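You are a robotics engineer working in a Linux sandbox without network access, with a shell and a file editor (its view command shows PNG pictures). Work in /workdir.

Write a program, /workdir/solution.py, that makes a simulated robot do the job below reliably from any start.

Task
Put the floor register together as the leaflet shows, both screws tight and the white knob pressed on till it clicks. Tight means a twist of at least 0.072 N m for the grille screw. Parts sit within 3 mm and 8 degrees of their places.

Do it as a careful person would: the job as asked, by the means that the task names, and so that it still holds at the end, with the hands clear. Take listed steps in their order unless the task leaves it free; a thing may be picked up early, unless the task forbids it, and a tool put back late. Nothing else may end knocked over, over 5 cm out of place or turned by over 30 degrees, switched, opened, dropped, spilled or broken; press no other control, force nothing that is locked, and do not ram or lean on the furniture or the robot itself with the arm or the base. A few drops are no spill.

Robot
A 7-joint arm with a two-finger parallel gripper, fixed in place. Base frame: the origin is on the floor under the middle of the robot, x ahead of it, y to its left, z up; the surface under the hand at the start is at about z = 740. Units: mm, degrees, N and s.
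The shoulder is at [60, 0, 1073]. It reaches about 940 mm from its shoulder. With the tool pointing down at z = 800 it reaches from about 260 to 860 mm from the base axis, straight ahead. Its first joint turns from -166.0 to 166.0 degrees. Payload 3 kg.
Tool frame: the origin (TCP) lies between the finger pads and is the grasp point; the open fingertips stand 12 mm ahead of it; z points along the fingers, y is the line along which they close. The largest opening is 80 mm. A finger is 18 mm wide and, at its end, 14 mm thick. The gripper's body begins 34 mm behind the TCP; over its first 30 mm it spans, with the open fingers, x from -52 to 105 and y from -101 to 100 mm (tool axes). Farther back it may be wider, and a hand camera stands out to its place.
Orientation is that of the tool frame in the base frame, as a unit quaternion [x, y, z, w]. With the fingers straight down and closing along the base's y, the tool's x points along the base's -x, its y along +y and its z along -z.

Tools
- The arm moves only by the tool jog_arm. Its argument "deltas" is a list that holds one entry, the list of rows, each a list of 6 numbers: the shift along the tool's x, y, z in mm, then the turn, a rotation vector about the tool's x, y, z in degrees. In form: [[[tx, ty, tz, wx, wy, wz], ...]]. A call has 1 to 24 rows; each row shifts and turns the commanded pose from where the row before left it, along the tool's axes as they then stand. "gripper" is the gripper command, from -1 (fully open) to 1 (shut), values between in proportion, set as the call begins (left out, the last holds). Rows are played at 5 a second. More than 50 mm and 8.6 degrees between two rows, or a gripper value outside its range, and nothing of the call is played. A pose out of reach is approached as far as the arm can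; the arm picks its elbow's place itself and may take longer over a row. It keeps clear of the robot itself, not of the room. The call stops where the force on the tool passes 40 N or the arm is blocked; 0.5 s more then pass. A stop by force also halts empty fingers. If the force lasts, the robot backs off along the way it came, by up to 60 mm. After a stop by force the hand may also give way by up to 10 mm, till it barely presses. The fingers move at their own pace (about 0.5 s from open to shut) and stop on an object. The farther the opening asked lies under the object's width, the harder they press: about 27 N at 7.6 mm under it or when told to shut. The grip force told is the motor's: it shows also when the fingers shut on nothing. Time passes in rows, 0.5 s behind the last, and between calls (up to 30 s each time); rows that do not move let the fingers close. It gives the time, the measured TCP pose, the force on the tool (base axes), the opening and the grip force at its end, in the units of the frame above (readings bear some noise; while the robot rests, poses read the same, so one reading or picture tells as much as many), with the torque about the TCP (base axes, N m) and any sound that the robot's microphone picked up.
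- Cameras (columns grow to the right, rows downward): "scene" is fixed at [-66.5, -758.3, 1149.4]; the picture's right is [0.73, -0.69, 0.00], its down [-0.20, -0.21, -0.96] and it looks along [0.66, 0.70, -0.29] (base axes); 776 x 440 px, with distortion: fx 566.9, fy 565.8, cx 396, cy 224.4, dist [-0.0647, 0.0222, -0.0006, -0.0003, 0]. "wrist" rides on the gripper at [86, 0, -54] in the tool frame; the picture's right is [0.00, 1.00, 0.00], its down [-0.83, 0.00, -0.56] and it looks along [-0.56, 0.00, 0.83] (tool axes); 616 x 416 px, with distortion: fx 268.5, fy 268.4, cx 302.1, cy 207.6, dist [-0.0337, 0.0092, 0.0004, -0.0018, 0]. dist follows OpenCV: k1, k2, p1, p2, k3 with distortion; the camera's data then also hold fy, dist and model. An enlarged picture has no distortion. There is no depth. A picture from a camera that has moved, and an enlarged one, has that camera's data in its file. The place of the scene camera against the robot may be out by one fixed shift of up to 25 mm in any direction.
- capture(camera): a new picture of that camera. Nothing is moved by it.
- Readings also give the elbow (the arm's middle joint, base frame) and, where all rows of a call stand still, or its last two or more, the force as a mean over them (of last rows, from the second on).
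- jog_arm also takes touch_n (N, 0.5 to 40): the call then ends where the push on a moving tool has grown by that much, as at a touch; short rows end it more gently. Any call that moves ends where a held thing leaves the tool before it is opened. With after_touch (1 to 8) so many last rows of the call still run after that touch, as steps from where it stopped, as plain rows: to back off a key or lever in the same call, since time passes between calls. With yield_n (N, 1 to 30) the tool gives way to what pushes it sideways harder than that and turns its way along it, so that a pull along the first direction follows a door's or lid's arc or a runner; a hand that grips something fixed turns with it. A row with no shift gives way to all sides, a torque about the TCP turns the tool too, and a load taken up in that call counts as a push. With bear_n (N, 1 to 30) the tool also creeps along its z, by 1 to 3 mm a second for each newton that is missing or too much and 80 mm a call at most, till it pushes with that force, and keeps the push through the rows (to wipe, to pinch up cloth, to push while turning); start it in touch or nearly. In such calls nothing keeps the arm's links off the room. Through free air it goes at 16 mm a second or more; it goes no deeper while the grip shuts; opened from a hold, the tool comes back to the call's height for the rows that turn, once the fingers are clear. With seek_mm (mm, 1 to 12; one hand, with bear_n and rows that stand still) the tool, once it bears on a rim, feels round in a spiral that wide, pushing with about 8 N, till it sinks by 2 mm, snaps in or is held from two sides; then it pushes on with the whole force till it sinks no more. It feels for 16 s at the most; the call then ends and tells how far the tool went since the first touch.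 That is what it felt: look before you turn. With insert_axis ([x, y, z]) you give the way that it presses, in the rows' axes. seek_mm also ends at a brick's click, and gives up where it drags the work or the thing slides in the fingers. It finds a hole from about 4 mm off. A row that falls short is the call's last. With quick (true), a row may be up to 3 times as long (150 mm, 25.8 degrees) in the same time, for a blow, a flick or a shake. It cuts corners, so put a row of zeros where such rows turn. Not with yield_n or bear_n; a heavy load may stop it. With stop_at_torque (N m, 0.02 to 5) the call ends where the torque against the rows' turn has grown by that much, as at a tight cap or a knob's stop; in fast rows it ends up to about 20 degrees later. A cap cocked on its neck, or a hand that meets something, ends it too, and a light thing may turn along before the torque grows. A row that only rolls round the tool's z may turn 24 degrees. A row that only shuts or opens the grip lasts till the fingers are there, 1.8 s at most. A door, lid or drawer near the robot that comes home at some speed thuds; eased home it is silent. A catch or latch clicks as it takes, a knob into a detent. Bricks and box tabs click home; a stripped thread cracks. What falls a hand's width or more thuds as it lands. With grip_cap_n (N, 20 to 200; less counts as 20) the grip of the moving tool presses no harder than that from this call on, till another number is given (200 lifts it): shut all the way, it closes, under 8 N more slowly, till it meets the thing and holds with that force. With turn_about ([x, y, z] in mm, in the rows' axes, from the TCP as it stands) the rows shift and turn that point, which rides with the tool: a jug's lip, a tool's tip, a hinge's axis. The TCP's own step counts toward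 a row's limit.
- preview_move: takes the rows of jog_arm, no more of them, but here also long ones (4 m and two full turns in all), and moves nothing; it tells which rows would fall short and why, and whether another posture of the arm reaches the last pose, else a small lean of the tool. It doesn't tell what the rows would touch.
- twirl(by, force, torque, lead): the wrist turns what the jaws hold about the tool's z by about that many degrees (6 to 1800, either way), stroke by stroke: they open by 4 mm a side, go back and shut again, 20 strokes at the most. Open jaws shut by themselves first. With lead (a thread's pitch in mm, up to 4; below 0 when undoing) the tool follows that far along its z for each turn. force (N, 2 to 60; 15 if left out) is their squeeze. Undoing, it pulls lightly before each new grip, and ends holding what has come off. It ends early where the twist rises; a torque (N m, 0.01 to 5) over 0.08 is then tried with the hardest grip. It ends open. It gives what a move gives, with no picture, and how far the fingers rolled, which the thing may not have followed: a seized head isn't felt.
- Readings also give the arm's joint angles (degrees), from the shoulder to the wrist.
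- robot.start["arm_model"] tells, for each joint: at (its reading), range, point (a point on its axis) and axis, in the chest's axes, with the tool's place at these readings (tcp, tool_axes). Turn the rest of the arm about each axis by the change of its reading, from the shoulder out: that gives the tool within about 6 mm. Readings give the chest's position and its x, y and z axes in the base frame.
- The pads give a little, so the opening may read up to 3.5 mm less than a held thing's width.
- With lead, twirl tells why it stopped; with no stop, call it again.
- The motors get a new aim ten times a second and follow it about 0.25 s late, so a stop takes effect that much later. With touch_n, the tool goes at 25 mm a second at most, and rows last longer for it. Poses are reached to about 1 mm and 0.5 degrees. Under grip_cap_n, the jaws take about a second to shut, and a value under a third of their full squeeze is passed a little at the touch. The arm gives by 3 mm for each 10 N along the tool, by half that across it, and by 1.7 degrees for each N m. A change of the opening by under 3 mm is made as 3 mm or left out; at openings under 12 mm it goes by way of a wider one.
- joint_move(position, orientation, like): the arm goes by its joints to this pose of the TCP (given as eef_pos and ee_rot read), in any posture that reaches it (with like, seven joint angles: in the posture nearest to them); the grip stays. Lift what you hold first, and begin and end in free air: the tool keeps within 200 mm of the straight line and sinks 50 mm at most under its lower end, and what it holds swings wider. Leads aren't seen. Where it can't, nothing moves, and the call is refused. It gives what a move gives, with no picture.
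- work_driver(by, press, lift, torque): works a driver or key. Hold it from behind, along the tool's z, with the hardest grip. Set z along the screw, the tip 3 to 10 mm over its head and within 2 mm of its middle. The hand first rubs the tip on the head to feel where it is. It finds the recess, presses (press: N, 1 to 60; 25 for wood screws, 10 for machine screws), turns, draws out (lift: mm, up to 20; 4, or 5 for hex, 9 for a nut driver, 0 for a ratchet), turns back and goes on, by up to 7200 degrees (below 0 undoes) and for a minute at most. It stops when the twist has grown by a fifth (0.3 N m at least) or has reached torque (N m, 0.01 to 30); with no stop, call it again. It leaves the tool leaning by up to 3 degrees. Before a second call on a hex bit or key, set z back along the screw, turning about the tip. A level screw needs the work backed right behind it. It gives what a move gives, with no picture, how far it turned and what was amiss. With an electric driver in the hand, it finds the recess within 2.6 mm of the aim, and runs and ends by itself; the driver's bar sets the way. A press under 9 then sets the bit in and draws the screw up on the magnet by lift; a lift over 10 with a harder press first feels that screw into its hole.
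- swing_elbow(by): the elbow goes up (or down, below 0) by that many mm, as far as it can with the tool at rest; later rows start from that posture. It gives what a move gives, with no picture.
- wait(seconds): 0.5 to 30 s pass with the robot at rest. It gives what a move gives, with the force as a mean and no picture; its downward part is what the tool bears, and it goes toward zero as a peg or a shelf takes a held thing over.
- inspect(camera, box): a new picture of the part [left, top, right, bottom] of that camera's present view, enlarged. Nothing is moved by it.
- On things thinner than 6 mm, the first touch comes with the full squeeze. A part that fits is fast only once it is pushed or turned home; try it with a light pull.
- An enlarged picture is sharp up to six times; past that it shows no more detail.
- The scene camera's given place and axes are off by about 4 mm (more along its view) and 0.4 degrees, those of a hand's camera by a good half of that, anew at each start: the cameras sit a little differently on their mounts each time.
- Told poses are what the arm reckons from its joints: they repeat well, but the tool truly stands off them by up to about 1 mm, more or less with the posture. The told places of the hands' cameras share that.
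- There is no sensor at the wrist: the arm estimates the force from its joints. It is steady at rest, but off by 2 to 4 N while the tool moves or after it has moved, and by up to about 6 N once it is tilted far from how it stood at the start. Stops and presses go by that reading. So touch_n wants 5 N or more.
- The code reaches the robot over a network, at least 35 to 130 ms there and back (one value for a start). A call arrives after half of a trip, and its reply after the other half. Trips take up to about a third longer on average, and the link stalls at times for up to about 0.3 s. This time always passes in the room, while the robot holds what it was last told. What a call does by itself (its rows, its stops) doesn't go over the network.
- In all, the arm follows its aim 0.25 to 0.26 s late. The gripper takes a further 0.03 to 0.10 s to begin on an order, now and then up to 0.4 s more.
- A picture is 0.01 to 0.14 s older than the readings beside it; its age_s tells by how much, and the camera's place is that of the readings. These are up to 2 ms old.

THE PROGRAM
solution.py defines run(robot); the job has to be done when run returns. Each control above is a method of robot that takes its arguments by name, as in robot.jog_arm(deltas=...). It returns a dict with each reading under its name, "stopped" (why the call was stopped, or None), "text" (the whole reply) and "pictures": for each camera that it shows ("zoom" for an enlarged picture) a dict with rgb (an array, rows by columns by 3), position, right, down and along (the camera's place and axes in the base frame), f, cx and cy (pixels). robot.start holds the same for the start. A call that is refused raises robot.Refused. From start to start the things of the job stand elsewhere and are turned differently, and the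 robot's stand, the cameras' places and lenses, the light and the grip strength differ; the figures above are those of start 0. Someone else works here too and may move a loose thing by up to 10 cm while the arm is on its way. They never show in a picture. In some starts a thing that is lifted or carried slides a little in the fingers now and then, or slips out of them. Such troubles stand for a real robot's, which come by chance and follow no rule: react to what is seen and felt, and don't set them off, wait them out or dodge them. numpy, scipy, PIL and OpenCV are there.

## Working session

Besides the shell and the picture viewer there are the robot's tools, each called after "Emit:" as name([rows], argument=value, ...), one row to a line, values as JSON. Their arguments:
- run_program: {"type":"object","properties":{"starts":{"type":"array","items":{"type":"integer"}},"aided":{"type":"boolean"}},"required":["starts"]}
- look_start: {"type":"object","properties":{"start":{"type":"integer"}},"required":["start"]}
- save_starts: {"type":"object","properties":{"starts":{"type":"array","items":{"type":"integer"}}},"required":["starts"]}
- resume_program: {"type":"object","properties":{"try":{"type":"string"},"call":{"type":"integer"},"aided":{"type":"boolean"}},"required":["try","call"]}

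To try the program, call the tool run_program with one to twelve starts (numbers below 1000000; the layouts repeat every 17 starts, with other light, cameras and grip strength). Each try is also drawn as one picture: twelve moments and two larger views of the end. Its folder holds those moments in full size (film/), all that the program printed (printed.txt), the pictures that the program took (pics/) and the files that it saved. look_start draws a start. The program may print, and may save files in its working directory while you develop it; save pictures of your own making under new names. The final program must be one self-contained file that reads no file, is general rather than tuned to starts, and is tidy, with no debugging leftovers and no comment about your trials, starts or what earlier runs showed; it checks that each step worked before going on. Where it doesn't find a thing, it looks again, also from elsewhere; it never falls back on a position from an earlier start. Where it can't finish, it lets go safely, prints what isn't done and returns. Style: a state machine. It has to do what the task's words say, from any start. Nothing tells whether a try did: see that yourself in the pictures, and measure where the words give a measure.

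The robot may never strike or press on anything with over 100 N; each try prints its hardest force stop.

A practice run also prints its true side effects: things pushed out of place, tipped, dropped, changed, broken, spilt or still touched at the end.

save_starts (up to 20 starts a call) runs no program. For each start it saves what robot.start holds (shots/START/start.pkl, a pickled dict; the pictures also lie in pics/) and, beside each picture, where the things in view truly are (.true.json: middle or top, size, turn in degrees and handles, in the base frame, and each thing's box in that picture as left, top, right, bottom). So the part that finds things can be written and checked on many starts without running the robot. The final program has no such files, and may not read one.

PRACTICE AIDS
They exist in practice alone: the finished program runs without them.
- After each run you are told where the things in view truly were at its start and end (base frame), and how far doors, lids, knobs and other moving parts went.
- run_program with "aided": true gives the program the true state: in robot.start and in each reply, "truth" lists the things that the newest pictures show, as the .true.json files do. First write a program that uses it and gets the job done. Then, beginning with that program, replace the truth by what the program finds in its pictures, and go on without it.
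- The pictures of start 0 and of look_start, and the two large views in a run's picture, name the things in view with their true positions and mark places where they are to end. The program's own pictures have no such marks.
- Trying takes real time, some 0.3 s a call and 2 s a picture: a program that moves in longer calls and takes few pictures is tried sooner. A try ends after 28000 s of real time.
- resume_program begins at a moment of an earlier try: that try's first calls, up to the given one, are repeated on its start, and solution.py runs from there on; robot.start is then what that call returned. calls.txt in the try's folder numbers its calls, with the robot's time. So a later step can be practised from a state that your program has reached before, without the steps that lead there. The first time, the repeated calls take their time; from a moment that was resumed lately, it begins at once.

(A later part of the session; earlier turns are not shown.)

```bash
cd /workdir && cat dev/p0_base.py dev/p1_vision.py
```

```text
"""Assembles a floor register: louvers, tie bar, grille, two screws and the slide knob.

All lengths are mm and all angles degrees. Poses are 4x4 matrices; a part's pose has its origin
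under the part's middle and x along the register's length.
"""
import functools
import itertools
import math
from typing import NamedTuple

import cv2
import numpy as np
from scipy.spatial.transform import Rotation

TABLE = 740.0
UP = np.array([0.0, 0.0, 1.0])


class Trouble(Exception):
    """A step went wrong in a way that a fresh look may mend."""


class GiveUp(Exception):
    """The job cannot be finished."""


# ---------------------------------------------------------------- geometry

def unit(v):
    v = np.asarray(v, float)
    return v / np.maximum(np.linalg.norm(v, axis=-1, keepdims=True), 1e-9)


def wrap(angle, period=360.0):
    return (angle + period / 2) % period - period / 2


def turn(vector):
    """Rotation matrix of a rotation vector."""
    return cv2.Rodrigues(np.radians(np.asarray(vector, float)))[0]


def turn_vector(rot):
    return Rotation.from_matrix(rot).as_rotvec(degrees=True)


def turn_z(angle):
    return turn([0, 0, angle])


def turn_onto(a, b):
    """The shortest rotation that takes direction a to direction b."""
    a, b = unit(a), unit(b)
    axis = np.cross(a, b)
    if np.linalg.norm(axis) < 1e-8:
        axis = np.cross(a, [0.6, 0.8, 0.0])
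    return turn(unit(axis) * angle_between(a, b))


def angle_between(a, b):
    return math.degrees(math.acos(np.clip(unit(a) @ unit(b), -1, 1)))


def heading(v):
    return math.degrees(math.atan2(v[1], v[0]))


def make_pose(position, rot=None):
    pose = np.eye(4)
    pose[:3, 3] = position
    if rot is not None:
        pose[:3, :3] = rot
    return pose


def flat_pose(x, y, yaw, z=TABLE):
    return make_pose([x, y, z], turn_z(yaw))


def inverse(pose):
    return make_pose(-pose[:3, :3].T @ pose[:3, 3], pose[:3, :3].T)


def apply(pose, points):
    return np.asarray(points, float) @ pose[:3, :3].T + pose[:3, 3]


def shifted(pose, shift):
    return make_pose(pose[:3, 3] + shift, pose[:3, :3])


def raised(pose, height):
    return shifted(pose, height * UP)


def nudged(pose, step):
    """The pose after a shift and a turn, both in its own axes."""
    return pose @ make_pose(step[:3], turn(step[3:6]))


def offset(pose, other):
    """The step that nudges pose to other."""
    relative = inverse(pose) @ other
    return np.r_[relative[:3, 3], turn_vector(relative[:3, :3])]


def yaw_of(pose):
    return heading(pose[:3, 0])


def meeting(rays, near):
    """The point nearest to all (origin, direction) rays; near settles what they leave open."""
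    across = [np.eye(3) - np.outer(ray, ray) for _, ray in rays]
    return np.linalg.solve(sum(across) + 1e-3 * np.eye(3),
                           sum(a @ eye for a, (eye, _) in zip(across, rays)) + 1e-3 * near)


def hand_down(yaw, tilt=0.0, roll=0.0):
    """Fingers down, the camera looking toward yaw; tilt lifts the fingers that way."""
    return turn_z(yaw) @ turn([0, -tilt, 0]) @ turn([roll, 0, 0]) @ np.diag([-1.0, 1.0, -1.0])


def hand_yaw(pose):
    """The hand's yaw, unwrapped as the last joint reaches it."""
    middle = heading(pose[:3, 3]) + 45
    return middle + wrap(heading(pose[:3, 1]) - 90 - middle)


# ---------------------------------------------------------------- seeing

def box(x, y, z):
    """Corners of a box; each argument is a range, or a half width about zero."""
    spans = [s if isinstance(s, tuple) else (-s, s) for s in (x, y, z)]
    return np.array([[a, b, c] for a in spans[0] for b in spans[1] for c in spans[2]], float)


def drum(axis, profile, middle=(0, 0, 0), sides=24):
    """Corners of a round convex solid along an axis (0 to 2), from (place, radius) pairs."""
    angles = np.linspace(0, 2 * np.pi, sides, endpoint=False)
    rings = [np.stack([np.full(sides, float(at)), r * np.cos(angles), r * np.sin(angles)], 1)
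             for at, r in profile]
    return np.roll(np.concatenate(rings), axis, 1) + middle


def sample(image, pixels):
    pixels = np.asarray(pixels, np.float32)
    grid = pixels.reshape(len(pixels), -1, 2)
    return cv2.remap(image, grid, None, cv2.INTER_LINEAR,
                     borderMode=cv2.BORDER_REPLICATE).reshape(pixels.shape[:-1])


def depth_in(polygon, pixels):
    """How far pixels lie inside a convex polygon; below zero outside."""
    sides = unit(np.roll(polygon, -1, 0) - polygon)
    away = pixels[:, None] - polygon
    return (sides[:, 0] * away[..., 1] - sides[:, 1] * away[..., 0]).min(1)


class Lens:
    """A camera at a pose whose axes are right, down and along."""

    def __init__(self, shot, pose):
        self.pose = pose
        self.focal = np.array([shot["f"], shot.get("fy", shot["f"])], float)
        self.centre = np.array([shot["cx"], shot["cy"]], float) - 0.5
        self.bend = np.array(shot.get("dist", np.zeros(5)), float)
        self.size = np.array(shot["rgb"].shape[1::-1])

    @property
    def eye(self):
        return self.pose[:3, 3]

    def bent(self, flat):
        k1, k2, p1, p2, k3 = self.bend
        x, y = flat[..., 0], flat[..., 1]
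        r2 = np.minimum(x * x + y * y, 4.0)
        swell = 1 + r2 * (k1 + r2 * (k2 + r2 * k3))
        return np.stack([x * swell + 2 * p1 * x * y + p2 * (r2 + 2 * x * x),
                         y * swell + 2 * p2 * x * y + p1 * (r2 + 2 * y * y)], -1)

    def flatten(self, points):
        local = apply(inverse(self.pose), points)
        return local[..., :2] / np.maximum(local[..., 2:], 1.0)

    def project(self, points):
        return self.bent(self.flatten(points)) * self.focal + self.centre

    def ray(self, pixel):
        seen = flat = (np.asarray(pixel, float) - self.centre) / self.focal
        for _ in range(5):
            flat = flat + seen - self.bent(flat)
        return unit(self.pose[:3, :3] @ np.r_[flat, 1.0])

    def on_level(self, pixel, z):
        ray = self.ray(pixel)
        return self.eye + ray * (z - self.eye[2]) / ray[2]

    def shows(self, pixels, margin=3):
        return np.all((pixels > margin) & (pixels < self.size - 1 - margin), -1)

    def pixels_per_mm(self, point):
        return self.focal[0] / max(apply(inverse(self.pose), point)[2], 20.0)


class Picture(Lens):
    """A picture, with maps ("tones") in each of which one material is near 1 and wood near 0."""

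    # Weights of the red-to-green and green-to-blue hues, and the lowest level.
    TONES = {"copper": (4.0, 0.0, -0.2), "red": (1.8, -1.3, -0.2), "brass": (-2.2, 2.0, -0.2),
             "pale": (-1.5, -4.5, -0.5), "paper": (-3.0, -9.0, 0.0), "sallow": (1.5, 4.5, -0.2)}

    def __init__(self, shot, pose, tint=(0.0, 0.0), hiders=()):
        super().__init__(shot, pose)
        self.logs = np.log(cv2.GaussianBlur(shot["rgb"].astype(np.float32), (0, 0), 0.7) + 6)
        self.tint = tint
        self.hiders = list(hiders)
        self.tones = {}

    def hues(self):
        return self.logs[..., 0] - self.logs[..., 1], self.logs[..., 1] - self.logs[..., 2]

    def tone(self, name):
        if name not in self.tones:
            if name in ("dark", "steel", "bright"):
                light = np.exp(self.logs).mean(2)
                level = (1 - light / np.percentile(light, 80)) * (-2.5 if name == "bright" else 1.2)
                level = np.clip(level, -0.4, 1.2)
            else:
                *weights, lowest = self.TONES[name]
                level = np.clip(sum(weight * (hue - base) for weight, hue, base
                                    in zip(weights, self.hues(), self.tint)), lowest, 1.2)
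                if name == "pale":
                    level = np.minimum(level, np.maximum(2 * (0.75 - self.tone("dark")), -0.1))
            self.tones[name] = level.astype(np.float32)
        return self.tones[name]

    def speck(self, tone, point, reach, areas):
        """The middle pixel of the patch of a tone, of such an area, that is nearest the point."""
        scale = self.pixels_per_mm(point)
        patches = cv2.GaussianBlur(self.tone(tone), (0, 0), 0.4 * scale) * self.free_mask([]) > 0.7
        _, _, stats, middles = cv2.connectedComponentsWithStats(patches.astype(np.uint8))
        found = [(np.linalg.norm(middle - self.project(point)) / scale, tuple(middle))
                 for middle, area in zip(middles[1:], stats[1:, cv2.CC_STAT_AREA] / scale ** 2)
                 if areas[0] < area < areas[1]]
        return np.array(min(found)[1]) if found and min(found)[0] < reach else None

    def hull(self, points):
        flat = self.flatten(points)
        order = cv2.convexHull(flat.astype(np.float32), returnPoints=False)[:, 0]
        return flat[order], order

    def hidden(self, points, solids, margin):
        """Which points fall within so many pixels of the solids' images."""
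        flat = self.flatten(points)
        hidden = np.zeros(len(flat), bool)
        for solid in solids:
            hidden |= depth_in(self.hull(solid)[0], flat) > -margin / self.focal[0]
        return hidden

    def free_mask(self, hiders):
        mask = np.ones(self.size[::-1], np.float32)
        for solid in self.hiders + list(hiders):
            ring = solid[self.hull(solid)[1]]
            corners = self.project(np.linspace(ring, np.roll(ring, -1, 0), 6, axis=1))
            cv2.fillPoly(mask, [np.clip(corners, -9000, 9000).reshape(-1, 2).astype(np.int32)], 0.0)
        return mask


class Shape:
    """A part as convex solids, each with its tone (None where a solid only hides others)."""

    def __init__(self, *solids, sharp=None):
        self.solids = solids
        self.sharp = sharp
        self.corners = np.concatenate([corners for _, corners in solids])
        self.middle = (self.corners.min(0) + self.corners.max(0)) / 2

    def placed(self, pose):
        return [apply(pose, corners) for _, corners in self.solids]

    def outline(self, picture, pose, hiders):
        """Per tone: points of the visible outline (part's axes), their pixels and normals."""
        placed = self.placed(pose)
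        for index, (tone, corners) in enumerate(self.solids):
            if tone is None:
                continue
            ring = corners[picture.hull(placed[index])[1]]
            ring = np.r_[ring, ring[:1]]
            lengths = np.linalg.norm(np.diff(picture.flatten(apply(pose, ring)), axis=0), axis=1)
            run = np.r_[0, np.cumsum(np.minimum(lengths * picture.focal[0], 1500))]
            marks = np.arange(1.0, run[-1] - 0.3, max(3.0, run[-1] / 400))
            if len(marks) < 4:
                continue
            points, ahead = (np.stack([np.interp(at, run, ring[:, k]) for k in range(3)], 1)
                             for at in (marks, marks + 0.2))
            world = apply(pose, points)
            pixels = picture.project(world)
            along = unit(picture.project(apply(pose, ahead)) - pixels)
            keep = picture.shows(pixels) & ~picture.hidden(world, picture.hiders + hiders, 3)
            keep &= ~picture.hidden(world, placed[:index] + placed[index + 1:], 1)
            if self.sharp:
                keep &= self.sharp(points)
            if keep.any():
                yield tone, points[keep], pixels[keep], along[keep, ::-1] * [1, -1]


def find_edges(tone, pixels, normals, reach, blur):
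    """Along each normal: where the tone falls most, and by how much."""
    pitch = max(0.5, blur / 2)
    span = int(math.ceil(reach / pitch))
    steps = np.arange(-span - 4, span + 5) * pitch
    levels = sample(tone, pixels[:, None] + steps[:, None] * normals[:, None])
    falls = (levels[:, 1:-5] + levels[:, 2:-4] - levels[:, 4:-2] - levels[:, 5:-1]) / 2
    steps = steps[3:-3]
    best = 1 + np.argmax((falls * (1 - 0.4 * (steps / steps[-1]) ** 2))[:, 1:-1], 1)
    before, peak, after = (falls[np.arange(len(falls)), best + k] for k in (-1, 0, 1))
    nudge = np.clip((after - before) / np.maximum(2 * (2 * peak - before - after), 1e-6), -1, 1)
    return steps[best] + nudge * pitch, peak


class Fit(NamedTuple):
    pose: np.ndarray
    score: float
    count: int


def fit_shape(shape, pictures, guess, spread, reach, hiders=(), slack=0.4):
    """Moves a shape until its outline lies on the pictures' edges.

    spread tells how far each of the six coordinates may be off the guess (0: not at all), reach
    how far the edges are sought. The score is the share of the outline that meets an edge.
    """
    spread = np.array(spread, float)
    free = np.flatnonzero(spread)
    step = np.zeros(6)
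    met = np.zeros(0)
    for share in (1, 1, 0.6, 0.4, 0.25, 0.15, 0, 0):
        pose = nudged(guess, step)
        probes = [nudged(guess, step + 0.01 * np.eye(6)[k]) for k in free]
        rows = []
        for picture in pictures:
            scale = picture.pixels_per_mm(apply(pose, shape.middle))
            close = max(1.0, slack * scale)
            near = max(2 * close, share * reach * scale)
            for tone, points, pixels, normals in shape.outline(picture, pose, list(hiders)):
                gaps, falls = find_edges(picture.tone(tone), pixels, normals, near,
                                         max(near / 6, min(close, 2.0)))
                slopes = [((picture.project(apply(probe, points)) - pixels) * normals).sum(1) * 100
                          for probe in probes]
                rows.append(np.column_stack([gaps / close, falls, np.full(len(gaps), near / close)]
                                            + [slope / close for slope in slopes]))
        if not rows:
            return Fit(guess, 0.0, 0)
        rows = np.concatenate(rows)
        gaps, falls, near, slopes = rows[:, 0], rows[:, 1], rows[:, 2], rows[:, 3:]
        trust = np.clip(falls / 0.3 - 0.2, 0, 1) * 200 / max(len(gaps), 50)
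        change = np.zeros(len(free))
        for width in (0.6, 0.4, 0.25, 0.25):
            weights = trust / (1 + ((gaps - slopes @ change) / (near * width)) ** 2) ** 2
            stiff = spread[free] ** -2
            change = np.linalg.solve((slopes.T * weights) @ slopes + np.diag(stiff),
                                     slopes.T @ (weights * gaps) - stiff * step[free])
        step[free] += change
        met = (np.abs(gaps - slopes @ change) < 1) & (falls > 0.12)
    return Fit(nudged(guess, step), float(met.mean()), len(met))


def best_fit(fits):
    return max(fits, key=lambda fit: fit.score, default=Fit(None, 0.0, 0))


class Plan:
    """Pictures laid flat on a level rectangle: area is a pose, half its half sizes."""

    def __init__(self, pictures, area, half, pitch, hiders=()):
        self.pictures, self.area, self.pitch = pictures, area, pitch
        axes = [np.arange(-h, h + pitch / 2, pitch) for h in half]
        self.grid = apply(area, np.stack(np.meshgrid(*axes, [0.0]), -1)[:, :, 0])
        self.pixels = [picture.project(self.grid) for picture in pictures]
        self.weights = np.array([
            (sample(picture.free_mask(hiders), pixels) > 0.99) * picture.shows(pixels, 1)
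            * unit(picture.eye - self.grid)[..., 2] ** 4 * picture.pixels_per_mm(area[:3, 3])
            for picture, pixels in zip(pictures, self.pixels)])
        self.seen = self.weights.max(0) > 0

    def lay(self, images):
        layers = np.array([sample(image, pixels) for image, pixels in zip(images, self.pixels)])
        return np.take_along_axis(layers, self.weights.argmax(0)[None], 0)[0] * self.seen

    def stencil(self, solids, yaw, band):
        """A kernel: the mean inside the solids less that in a band (a width or a solid) by them."""
        sided = not np.isscalar(band)
        flats = [(corners @ turn_z(yaw).T)[:, :2] / self.pitch for corners in solids + [band] * sided]
        half = (np.abs(np.concatenate(flats)).max(0) + (0 if sided else band / self.pitch)).astype(int) + 2
        masks = np.zeros((len(flats), *(2 * half[::-1] + 1)), np.uint8)
        for mask, flat in zip(masks, flats):
            cv2.fillConvexPoly(mask, cv2.convexHull(((flat + half) * 8).astype(np.int32)), 1, shift=3)
        inside = masks[:len(solids)].max(0)
        gap = cv2.distanceTransform(1 - inside, cv2.DIST_L2, 3) * self.pitch
        around = masks[-1] if sided else (gap > self.pitch) & (gap <= self.pitch + band)
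        return (inside / inside.sum() - around / around.sum()).astype(np.float32)

    def search(self, shape, yaws, band, apart, most, least):
        """The best matches of a shape lying flat, as (pose of the level, score)."""
        names = sorted({tone for tone, _ in shape.solids if tone})
        tones = {name: np.clip(self.lay([p.tone(name) for p in self.pictures]), -0.3, 1)
                 for name in names}
        best = np.full(self.seen.shape, -1.0, np.float32)
        best_yaw = np.zeros(self.seen.shape)
        for yaw in yaws:
            score = np.min([
                cv2.filter2D(tones[name], -1, borderType=cv2.BORDER_CONSTANT, kernel=self.stencil(
                    [corners for tone, corners in shape.solids if tone == name], yaw, band))
                for name in names], 0)
            best_yaw[score > best] = yaw
            best = np.maximum(best, score)
        matches = []
        while len(matches) < most and best.max() > least:
            row, column = np.unravel_index(best.argmax(), best.shape)
            pose = flat_pose(*self.grid[row, column, :2], yaw_of(self.area) + best_yaw[row, column])
            matches.append((pose, float(best[row, column])))
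            cv2.ellipse(best, (int(column), int(row)), (np.ones(2) * apart / self.pitch).astype(int),
                        best_yaw[row, column], 0, 360, -1.0, -1)
        return matches
```

```bash
cd /workdir && cat dev/p2_parts.py dev/p3_arm.py
```

```text
# ---------------------------------------------------------------- the parts

def both_sides(tone, corners, axis):
    return (tone, corners), (tone, corners * np.where(np.arange(3) == axis, -1, 1))


RIM_HEIGHT = 56.0
FRAME = Shape(("dark", box(153, 55, (0, 55.2))), ("dark", box(173, 14, (53, 55.2))),
              sharp=lambda points: points[:, 2] > 52.5)
FRAME_WALLS = Shape(*both_sides("dark", box(153, (46, 55), (0, RIM_HEIGHT)), 1),
                    *both_sides("dark", box((145, 153), 55, (0, RIM_HEIGHT)), 0))
LOUVER = Shape(("brass", drum(1, [(-51, 2.6), (51, 2.6)], (-17.1, 0, 2.5))),
               ("pale", box((-15, 20), 44.2, (0, 1.2))), (None, box(8.5, 6.5, (0, 21))))
ROD = Shape(("brass", drum(1, [(-51, 2.6), (51, 2.6)])))
BAR = Shape(("red", box(138, 2, (1, 19))), ("red", box(7.5, 2, (18, 42.7))),
            ("red", box(2.5, 2, (42, 54))))
GRILLE = Shape(*both_sides("copper", box(175, (46.7, 69), (7, 11)), 1),
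               *both_sides("copper", box((143.8, 175), 69, (7, 11)), 0),
               *both_sides("copper", box(31, (4.1, 11), (7, 11)), 1),
               *both_sides("copper", box((30, 146), 5.5, (7, 11)), 0),
               *both_sides("copper", box((30, 34), 47, (7, 11)), 0))
KNOB = Shape(("pale", drum(2, [(15.5, 9.3), (18, 8.3)])))
KNOB_TOP = Shape(("bright", drum(2, [(17.9, 8), (18, 8)])))
# A screw's origin is the middle of its head; x runs toward its tip.
SCREW = Shape(("brass", drum(0, [(-2, 3.5), (-0.8, 4.4), (2, 4.4)])),
              ("brass", drum(0, [(2, 2.3), (16.9, 2.3), (18, 1.7)])))
HEAD = Shape(SCREW.solids[0])
SCREW_LIE = (0, 0, 4.4, 0, 9, 0)
# The driver's origin is the point of its axis where it is gripped; x runs toward its tip.
DRIVER_TIP = np.array([178.5, 0.0, 0.0])
DRIVER = Shape(("brass", drum(0, [(-25, 6), (-22, 12.3), (-17, 16), (-9, 16.4)])),
               ("dark", drum(0, [(-9, 16.4), (27, 16.5), (55, 12.4)])),
               ("brass", drum(0, [(55, 12.4), (72, 13.2), (77.5, 10)])),
               ("steel", drum(0, [(78, 2.7), (173.5, 2.7), (178.5, 0.8)])))
BLOCK = Shape(("sallow", box(45, 18, (0, 19))))
LEAFLET = Shape(("pale", np.array([[x, y, z] for x in (-210, 210)
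                                   for y, z in ((0, 0), (133, 265), (193, 0))], float)))
LEAFLET_FOOT = Shape(("paper", box(210, (3, 15), 0)))


def fingertips(width):
    """The rounded ends of both fingers, in the tool's axes."""
    side = [(8.5, -9), (8.5, 8), (7.6, 11.1), (5.6, 12.3), (3, 12.5)]
    tip = np.array([[s * x, y, z] for x, z in side for s in (1, -1)
                    for y in (width / 2, width / 2 + 11)])
    return [tip, tip * [1, -1, 1]]


def finger_solids(width):
    """All of the fingers that can hide something from the wrist camera."""
    pad = box(9, (width / 2, width / 2 + 15), (-10, 12.5))
    shank = box(11, (width / 2, width / 2 + 27), (-36, -9))
    return [solid * [1, side, 1] for solid in (pad, shank) for side in (1, -1)]


def skin(corners, pitch):
    """Points all over the faces of a box."""
    low, high = corners.min(0), corners.max(0)
    counts = np.ceil((high - low) / pitch).astype(int) + 1
    shares = np.stack(np.meshgrid(*[np.linspace(0, 1, n) for n in counts]), -1).reshape(-1, 3)
    return low + shares[np.any((shares == 0) | (shares == 1), 1)] * (high - low)


@functools.lru_cache(maxsize=None)
def hand_skin(width):
    """Points over the fingers, the gripper's body, its plug, the camera and the wrist."""
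    inner = width / 2
    finger = np.concatenate([skin(box(6, (inner, inner + 14), (9, 12.5)), 4),
                             skin(box(8.5, (inner, inner + 14), (-9, 10)), 4),
                             skin(box(10, (inner + 2, inner + 19), (-20, -9)), 6),
                             skin(box(11, (inner + 2, inner + 27), (-34, -20)), 7)])
    return np.concatenate([finger, finger * [1, -1, 1],
                           skin(box(22, 101, (-44, -34)), 8), skin(box(32, 101, (-130, -44)), 16),
                           skin(box((-52, -32), 20, (-95, -46)), 10),
                           skin(box((68, 108), 20, (-80, -37)), 10),
                           skin(box((32, 70), 20, (-90, -55)), 14),
                           skin(box(55, 55, (-290, -130)), 28)])


# The room that each kind of thing takes, as boxes in its own axes.
BULK = {
    "frame": [box(153, 55, (0, RIM_HEIGHT)), box(173, 14, (0, RIM_HEIGHT)),
              box(115, 75, (0, 12)), box(175, 30, (0, 12))],
    "leaflet": [box(212, (-2, 120), (0, 300))],
    "wall": [box((-900, -585), (30, 200), (0, 1200))],
    "grille": [box(175, 69, (0, 11))],
    "tie bar": [box(138, 2, (0, 20)), box(8, 2, (0, 54))],
    "stand": [box(122, 20, (0, 18))],
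    "driver": [box((-24, 81), 17, 17), box((81, 180), 4, 4)],
    "louver": [box(20, 51, (0, 6)), box(8, 6, (0, 21))],
    "knob": [box(10, 10, (0, 18))],
    "block": [box(46, 19, (0, 19))],
    "screw": [box((-2, 18), 4.5, 4.5)],
    "head": [box(5, 5, (0, 9))],
}
LEAFLET_LEAN = make_pose([0, 0, 0], turn([-26.7, 0, 0]))


# ---------------------------------------------------------------- arm and camera

def way(start, goal, step, turn_step=8.0):
    """Poses from start to goal; the hand turns the way that its last joint allows."""
    swing = hand_yaw(goal) - hand_yaw(start)
    if np.linalg.norm(offset(start, goal)[3:]) < 30:
        swing = wrap(swing)
    lean = turn_vector(start[:3, :3].T @ turn_z(-swing) @ goal[:3, :3])
    shift = goal[:3, 3] - start[:3, 3]
    count = math.ceil(max(np.linalg.norm(shift) / step, math.hypot(swing, np.linalg.norm(lean))
                          * (1.4 if abs(swing) > 5 < np.linalg.norm(lean) else 1) / turn_step, 0.5))
    return [make_pose(start[:3, 3] + shift * share,
                      turn_z(swing * share) @ start[:3, :3] @ turn(lean * share))
            for share in np.arange(1, count + 1) / count]


class Arm:
    """Moves the tool. pose is where it stands, aim where it was last sent."""

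    def __init__(self, robot):
        self.robot = robot
        self.take(robot.start)
        self.aim = self.pose
        chest = np.array(robot.start["chest position"], float)
        self.shoulder = chest + robot.start["arm_model"]["point"][1] @ np.array(
            robot.start["chest axes"], float)

    def take(self, reply):
        self.reply = reply
        self.pose = make_pose(reply["eef_pos"], Rotation.from_quat(reply["ee_rot"]).as_matrix())
        self.width = float(reply["grip_width"])

    @property
    def height(self):
        return self.pose[2, 3] - TABLE

    def strain(self, pose):
        """0 for a pose that is easy to reach; above 1 for one that is likely out of reach."""
        fingers = pose[:3, 2]
        back = self.shoulder - (pose[:3, 3] - 207 * fingers)
        stretch = np.linalg.norm(back - 88 * unit(back - (back @ fingers) * fingers))
        twist = abs(hand_yaw(pose) - heading(pose[:3, 3]) - 45)
        return max(0, (stretch - 670) / 40, (300 - stretch) / 70, (twist - 130) / 34)

    def reaches(self, goal, start=None):
        poses = [self.aim] + [pose for pose in (start, goal) if pose is not None]
        path = poses[:1] + [pose for a, b in zip(poses, poses[1:]) for pose in way(a, b, 300, 50)]
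        rows = [offset(a, b).tolist() for a, b in zip(path, path[1:])]
        return "every row is in reach" in self.robot.preview_move(deltas=[rows])["text"]

    def play(self, poses, **options):
        """Runs through the poses and tells why it stopped early, or None."""
        for first in range(0, len(poses), 24):
            chunk = [self.aim] + poses[first:first + 24]
            rows = [offset(a, b).tolist() for a, b in zip(chunk, chunk[1:])]
            self.take(self.robot.jog_arm(deltas=[rows], **options))
            self.aim = chunk[-1]
            if self.reply["stopped"]:
                self.aim = self.pose
                return self.reply["stopped"]
        return None

    def rest(self, seconds=0.5):
        self.take(self.robot.wait(seconds=seconds))

    def go(self, *goals, step=40.0, **options):
        """Through free air to the goals, one after the other."""
        poses = [self.aim]
        for goal in goals:
            poses += way(poses[-1], goal, step)
        stopped = self.play(poses[1:] + poses[-1:] * 2, **options)
        if stopped:
            raise Trouble(f"the arm stopped: {stopped}")
        miss = offset(self.pose, self.aim)
        if np.linalg.norm(miss[:3]) > 5 or np.linalg.norm(miss[3:]) > 2.5:
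            self.aim = self.pose
            if np.linalg.norm(miss[:3]) > 15 or np.linalg.norm(miss[3:]) > 5:
                raise Trouble("the arm did not reach its pose")

    def settle(self, goal, within=(0.7, 0.5, 0.8), tries=4, **options):
        """Goes to a near goal and corrects until the readings agree with it."""
        self.go(goal, step=10, **options)
        for _ in range(tries):
            miss = offset(self.pose, goal)
            if np.all(np.abs(miss[:3]) < within) and np.linalg.norm(miss[3:]) < 0.4:
                break
            self.go(nudged(self.aim, miss), step=10)

    def feel(self, shift, force=8.0, step=1.5):
        """Moves by shift unless the tool meets something; tells whether it did."""
        stopped = self.play(way(self.aim, shifted(self.aim, shift), step), touch_n=force)
        if stopped and self.slipped():
            raise Trouble(f"the arm stopped: {stopped}")
        return bool(stopped)

    def slipped(self):
        return "left the tool" in str(self.reply["stopped"])

    def do(self, control, **options):
        """Runs a control that moves the arm by itself."""
        self.take(getattr(self.robot, control)(**options))
        self.aim = self.pose
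        return self.reply

    def rise(self, height, step=12.0):
        self.go(raised(self.aim, height), step=step)

    def grip(self, width):
        self.play([self.aim] * 3, gripper=float(np.clip(1 - width / 40, -1, 1)))
        return self.width


class Camera:
    """The wrist camera. mount is its pose in the tool's axes."""

    def __init__(self, robot, arm):
        self.robot, self.arm = robot, arm
        self.shot = robot.start["pictures"]["wrist"]
        self.mount = inverse(arm.pose) @ self.told_pose(self.shot)
        self.roll = np.eye(3)
        self.tint = (0.0, 0.0)

    @staticmethod
    def told_pose(shot):
        axes = np.stack([shot["right"], shot["down"], shot["along"]], 1)
        return make_pose(shot["position"], Rotation.from_matrix(axes).as_matrix())

    def shoot(self, points):
        """The whole view, or an enlarged part of it that holds the points."""
        if points is not None:
            lens = Lens(self.shot, self.arm.pose @ self.mount)
            pixels = np.clip(lens.project(points), 0, lens.size)
            low, high = pixels.min(0), pixels.max(0)
            size = lens.size * max(1 / 6, np.max((high - low) / lens.size))
            corner = np.clip((low + high - size) / 2, 0, lens.size - size)
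            if size[0] < 0.9 * lens.size[0]:
                window = [int(v) for v in np.r_[corner, corner + size]]
                return self.robot.inspect(camera="wrist", box=window), "zoom"
        return self.robot.capture(camera="wrist"), "wrist"

    def take(self, points=None):
        self.arm.rest()
        reply, name = self.shoot(points)
        shot, hand = reply["pictures"][name], self.arm.pose
        pose = make_pose(apply(hand, self.mount[:3, 3]), self.told_pose(shot)[:3, :3] @ self.roll)
        return Picture(shot, pose, self.tint,
                       [apply(hand, solid) for solid in finger_solids(self.arm.width)])

    def calibrate(self):
        """Finds the camera's place on the hand from the open fingertips."""
        width, mount = self.arm.width, self.mount
        picture = self.take(apply(self.arm.pose, box(14, width / 2 + 12, (-9, 17))))
        picture.pose, picture.hiders = np.eye(4), []

        def near_pads(points):
            points = apply(mount, points)
            return (np.abs(points[:, 1]) < width / 2 + 8) & (points[:, 2] > -6)

        tips = Shape(*[("dark", apply(inverse(mount), tip)) for tip in fingertips(width)],
                     sharp=near_pads)
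        fit = fit_shape(tips, [picture], np.eye(4), (3, 3, 4, 0, 0, 0.3), 4, slack=0.25)
        if fit.score > 0.7:
            self.mount = mount @ inverse(fit.pose)
            self.roll = self.roll @ fit.pose[:3, :3].T
        return fit.score > 0.7

    def vantage(self, target, distance, yaw, elevation):
        """The hand's pose from which the camera looks at the target."""
        ahead = angle_between(self.mount[:3, 2], UP)
        rot = hand_down(yaw, 90 - ahead - elevation)
        return make_pose(target - rot @ (self.mount[:3, 3] + distance * self.mount[:3, 2]), rot)


# ---------------------------------------------------------------- the bench

class Thing:
    def __init__(self, kind, pose):
        self.kind, self.pose = kind, pose

    @property
    def place(self):
        return self.pose[:3, 3]

    def boxes(self):
        pose = self.pose @ LEAFLET_LEAN if self.kind == "leaflet" else self.pose
        return [(pose, corners) for corners in BULK[self.kind]]

    def solids(self, margin=0.0):
        return [apply(pose, corners + margin * np.sign(corners - corners.mean(0)))
                for pose, corners in self.boxes()]

    def distance(self, points):
        """The least distance of the points from this thing; below zero inside it."""
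        least = np.inf
        for pose, corners in self.boxes():
            beyond = np.abs(apply(inverse(pose), points) - corners.mean(0)) - np.ptp(corners, axis=0) / 2
            gaps = np.linalg.norm(np.maximum(beyond, 0), axis=-1) + np.minimum(beyond.max(-1), 0)
            least = min(least, float(np.min(gaps)))
        return least


class Bench:
    """What is known to stand on the table. pose lies under the frame, y away from the robot."""

    def __init__(self, pose):
        self.pose = pose
        self.things = [Thing("wall", pose)]

    def at(self, x, y, z=0.0):
        return apply(self.pose, [x, y, z])

    def all(self, kind):
        return [thing for thing in self.things if thing.kind == kind]

    def add(self, kind, pose):
        self.things.append(Thing(kind, pose))
        return self.things[-1]

    def forget(self, *things):
        self.things = [thing for thing in self.things if thing not in things]

    def hiders(self, but=(), margin=0.0):
        return [solid for thing in self.things if thing not in but and thing.kind != "wall"
                for solid in thing.solids(margin)]

    def level_under(self, point):
        """The height of the surface that a small thing at this point rests on."""
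        level = TABLE
        for solid in self.hiders(self.all("screw")):
            outline = cv2.convexHull(solid[:, :2].astype(np.float32))[:, 0]
            if solid[:, 2].max() < point[2] - 1 and depth_in(outline, point[None, :2])[0] > -3:
                level = max(level, solid[:, 2].max())
        return level

    def room(self, hand, width, but=(), load=(), spare=0.0):
        """The free room round the hand and its load, 60 at most; spare shortens the fingers."""
        local = hand_skin(2 * math.ceil(width / 2))
        points = apply(hand, local)
        fingers = local[:, 2] > -15
        points[fingers, 2] += spare
        room = min(60.0, points[~fingers, 2].min() - TABLE)
        if len(load):
            points = np.r_[points, apply(hand, load)]
        for thing in self.things:
            near = np.linalg.norm(thing.place[:2] - hand[:2, 3]) < 420
            if thing not in but and (near or thing.kind in ("wall", "leaflet")):
                top = max(solid[:, 2].max() for solid in thing.solids())
                low = points[points[:, 2] < top + room]
                if len(low):
                    room = min(room, thing.distance(low))
        return room
```

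```bash
cd /workdir && cat dev/p4_job.py
```

```text
# ---------------------------------------------------------------- finding and handling things

class Sought(NamedTuple):
    """How a kind of thing is sought: by which mark at which level, and how it lies from there."""
    shape: Shape
    mark: Shape
    level: float
    yaws: range
    apart: tuple
    least: float
    lies: tuple = ((0, 0, 0, 0, 0, 0),)


SOUGHT = {
    "grille": Sought(GRILLE, GRILLE, 11, range(0, 180, 2), (250, 100), 0.35),
    "tie bar": Sought(BAR, BAR, 22, range(0, 180, 2), (250, 30), 0.25, ((0, 0, 5, 0, 0, 0),)),
    "driver": Sought(DRIVER, DRIVER, 16, range(0, 360, 3), (40, 40), 0.12, ((0, 0, 16.2, 0, 1.8, 0),)),
    "louver": Sought(LOUVER, ROD, 3, range(0, 180, 3), (15, 90), 0.2,
                     ((17.1, 0, 0, 0, 0, 0), (-17.1, 0, 0, 0, 0, 180))),
    "knob": Sought(KNOB, KNOB, 17, range(1), (30, 30), 0.2),
    "block": Sought(BLOCK, BLOCK, 15, range(0, 180, 6), (70, 40), 0.18),
}
FLAT = (8, 8, 0, 0, 0, 8)
TIP_REACH = 12.5


class Hands:
    """Looking, moving, picking up and putting down; the job's steps build on these."""

    def __init__(self, robot):
        self.robot = robot
        self.arm = Arm(robot)
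        self.camera = Camera(robot, self.arm)
        self.bench = None
        self.calibrated = False
        self.held = None
        self.home, self.widths = None, None

    # -- moving

    def load(self):
        """Points over the held thing, in the tool's axes."""
        if self.held is None:
            return ()
        return apply(self.held.pose, np.concatenate([skin(b, 10) for b in BULK[self.held.kind]]))

    def travel(self, goal, width=None):
        """Up, across and down to the goal, at the lowest level with room to spare."""
        arm, load = self.arm, self.load()
        start, opening = arm.aim, max(arm.width, width or 0)
        best, most = None, -np.inf
        for level in (0, 110, 150, 200, 270, 350, 430):
            ends = [raised(pose, max(0, TABLE + level - pose[2, 3])) for pose in (start, goal)]
            rooms = [self.bench.room(pose, opening, load=load)
                     for pose in ends[:1] + way(*ends, 40, 15)]
            spare = min(rooms) - (20 if level else min(20, rooms[0] - 1, rooms[-1] - 1))
            if min(rooms) > 3 and spare > most:
                best, most = ends, spare
            if most >= 0:
                break
        if best is None:
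            raise Trouble("no free way for the hand")
        options = {} if width is None else {"gripper": 1 - width / 40}
        arm.go(*best, goal, step=40 if self.held is None else 28, **options)

    def cheapest(self, offers, but=(), least_room=1.5, spare=0.0):
        """Of (cost, pose, opening, ...) offers, the best for cost, free room and easy reach."""
        best, least = None, np.inf
        for offer in sorted(offers, key=lambda offer: offer[0]):
            strain = self.arm.strain(offer[1])
            cost = offer[0] + 6 * strain ** 2
            if strain < 1.15 and cost < least:
                room = self.bench.room(offer[1], offer[2], but, spare=spare)
                cost += 0.06 * max(0, 12 - room) ** 2
                if room >= least_room and cost < least:
                    best, least = (cost,) + offer[1:], cost
        return best

    # -- looking

    def face(self, target, distance, yaw=None, elevation=80, width=None):
        """Takes the camera to look at the target from about that side."""
        yaw = heading(target) if yaw is None else yaw
        offers = [(abs(aside) / 20 + lower / 8 + (farther - 1) * 8,
                   self.camera.vantage(target, distance * farther, yaw + aside, elevation - lower),
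                   max(self.arm.width, width or 0))
                  for aside in (0, 20, -20, 45, -45, 90, -90, 180)
                  for lower in (0, 10, 20) for farther in (1, 1.3, 1.7)]
        best = self.cheapest([offer for offer in offers if self.arm.strain(offer[1]) < 0.8],
                             least_room=20)
        if best is None:
            raise Trouble("no place to look from")
        self.travel(best[1], width)

    def snap(self, target, span):
        """An enlarged picture that reaches span to either side of the target."""
        lens = self.arm.pose @ self.camera.mount
        return self.camera.take(target + box(span, 0.6 * span, 0) @ lens[:3, :3].T)

    def view(self, target, distance, yaw=None, elevation=80, span=None, width=None):
        self.face(target, distance, yaw, elevation, width)
        return self.camera.take() if span is None else self.snap(target, span)

    def close_up(self, shape, pose, margin):
        """A picture of a shape from where the hand stands."""
        around = box(*[(low - margin, high + margin) for low, high
                       in zip(shape.corners.min(0), shape.corners.max(0))])
        return self.camera.take(apply(pose, around))

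    def lookouts(self, again):
        """Takes the camera over each part of the table in turn, the nearest first."""
        spots = [(-300, -120), (-420, 120), (0, 0), (400, 120), (300, -120)] if again else [
            (-370, -30), (0, 20), (370, -30)]
        while spots:
            spot = min(spots, key=lambda s: np.linalg.norm(self.bench.at(*s) - self.arm.pose[:3, 3]))
            spots.remove(spot)
            self.face(self.bench.at(*spot), 400 if again else 440,
                      yaw_of(self.bench.pose) + (110 if again else 90), 85, width=4)
            yield spot

    def survey(self, again=False):
        """Pictures of the whole table, and in them the loose things that are not known yet."""
        bench = self.bench
        pictures = [self.camera.take() for _ in self.lookouts(again)]
        self.find_leaflet(pictures)
        for kind, count in self.wanted().items():
            if len(bench.all(kind)) < count:
                self.find(kind, count, pictures)

    def wanted(self):
        raise NotImplementedError

    def find_leaflet(self, pictures):
        bench = self.bench
        known = bench.all("leaflet")
        plan = Plan(pictures, nudged(bench.pose, [0, 210, 0, 0, 0, 0]), (480, 135), 3,
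                    bench.hiders(known))
        fits = [fit_shape(LEAFLET, pictures, pose, (40, 15, 0, 0, 0, 5), 40, slack=2)
                for pose, _ in plan.search(LEAFLET_FOOT, range(-36, 37), box(210, (-45, -4), 0),
                                           (400, 35), 5, 0.1)]
        best = best_fit(fits)
        if best.score > 0.35:
            bench.forget(*known)
            bench.add("leaflet", best.pose)
        elif not known:
            raise Trouble("the leaflet is not in sight")

    def find(self, kind, count, pictures):
        sought, bench = SOUGHT[kind], self.bench
        hiders = bench.hiders([t for t in bench.things if t.kind in ("stand", "screw")], 1)
        plan = Plan(pictures, nudged(bench.pose, [-10, 10, sought.level, 0, 0, 0]), (565, 285), 2,
                    hiders)
        matches = plan.search(sought.mark, sought.yaws, 7, sought.apart, count + 3, sought.least)
        fits = [fit_shape(sought.shape, pictures, nudged(pose, lie), FLAT, 8, hiders, 1.2)
                for pose, _ in matches for lie in sought.lies]
        for fit in sorted(fits, key=lambda fit: -fit.score):
            body = apply(fit.pose, skin(BULK[kind][0], 8))
            fresh = all(thing.distance(body) > 0 for thing in bench.all(kind))
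            if fresh and fit.score > 0.45 and len(bench.all(kind)) < count:
                bench.add(kind, fit.pose)

    def need(self, kind):
        """The known things of a kind; looks for them, twice if need be, where there is none."""
        for again in (False, True):
            if not self.bench.all(kind):
                self.survey(again)
        if not self.bench.all(kind):
            raise Trouble(f"no {kind} in sight")
        return self.bench.all(kind)

    def refit(self, thing, shape, pictures, spread=FLAT, reach=8, least=0.55):
        """Corrects a thing's pose from nearer pictures; forgets it if it is no longer there."""
        hiders = self.bench.hiders([thing] + self.bench.all("stand") + self.bench.all("louver"))
        fit = fit_shape(shape, pictures, thing.pose, spread, reach, hiders)
        if fit.score < least:
            self.bench.forget(thing)
            raise Trouble(f"the {thing.kind} is not where it was")
        thing.pose = fit.pose

    def check_hold(self, shape, picture, spread, reach=6, least=0.5):
        """Measures how the held thing sits in the fingers."""
        hand = self.arm.pose
        fit = best_fit(fit_shape(shape, [picture], raised(hand @ self.held.pose, -sag), spread, near)
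                       for sag, near in ((0, 1.5), (2.5, 1.5), (5, 1.5), (0, reach)))
        if fit.score < least:
            raise Trouble(f"the {self.held.kind} does not sit in the fingers as it should")
        self.held.pose = inverse(hand) @ fit.pose

    # -- picking up and putting down

    def take_hold(self, thing, grasp, widths):
        """From above the grasp: down, shut, and check that the opening lies within widths."""
        arm = self.arm
        above = arm.aim[2, 3] - grasp[2, 3]
        arm.go(raised(grasp, above), step=15)
        if arm.feel(-(above - 3) * UP, 10, step=5):
            arm.rise(30)
            self.bench.forget(thing)
            raise Trouble(f"something is in the way of the {thing.kind}")
        arm.settle(grasp, (1.0, 0.8, 0.8), 2, touch_n=12)
        self.shut_on(thing, widths)

    def shut_on(self, thing, widths):
        arm = self.arm
        opening = arm.width
        self.bench.forget(thing)
        if not widths[0] < arm.grip(0) < widths[1]:
            arm.grip(opening)
            arm.rise(60)
            raise Trouble(f"the fingers missed the {thing.kind}")
        self.held = Thing(thing.kind, inverse(arm.pose) @ thing.pose)
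        self.home, self.widths = thing.pose, widths

    def centre_hold(self):
        """The jaws have squared and centred the held thing's flat sides."""
        rot = self.held.pose[:3, :3]
        self.held.pose = make_pose(self.held.pose[:3, 3] * [1, 0, 1],
                                   turn_onto(rot[:, 1], [0, np.sign(rot[1, 1]), 0]) @ rot)

    def hand_for(self, pose):
        """The hand's pose that brings the held thing to this pose."""
        return pose @ inverse(self.held.pose)

    def put_down(self, pose):
        """Lowers the held thing to about this pose until it rests there, and lets go."""
        kind = self.held.kind
        self.travel(raised(self.hand_for(pose), 25))
        self.arm.go(raised(self.arm.aim, -13), step=8)
        self.arm.feel(-20 * UP, 6)
        thing = self.bench.add(kind, self.arm.pose @ self.held.pose)
        self.let_go(self.arm.width + 12, 50)
        return thing

    def let_go(self, width, height):
        self.arm.grip(width)
        self.held = None
        self.arm.rise(min(height, 15), step=5)
        self.arm.rise(height - min(height, 15), step=25)
```

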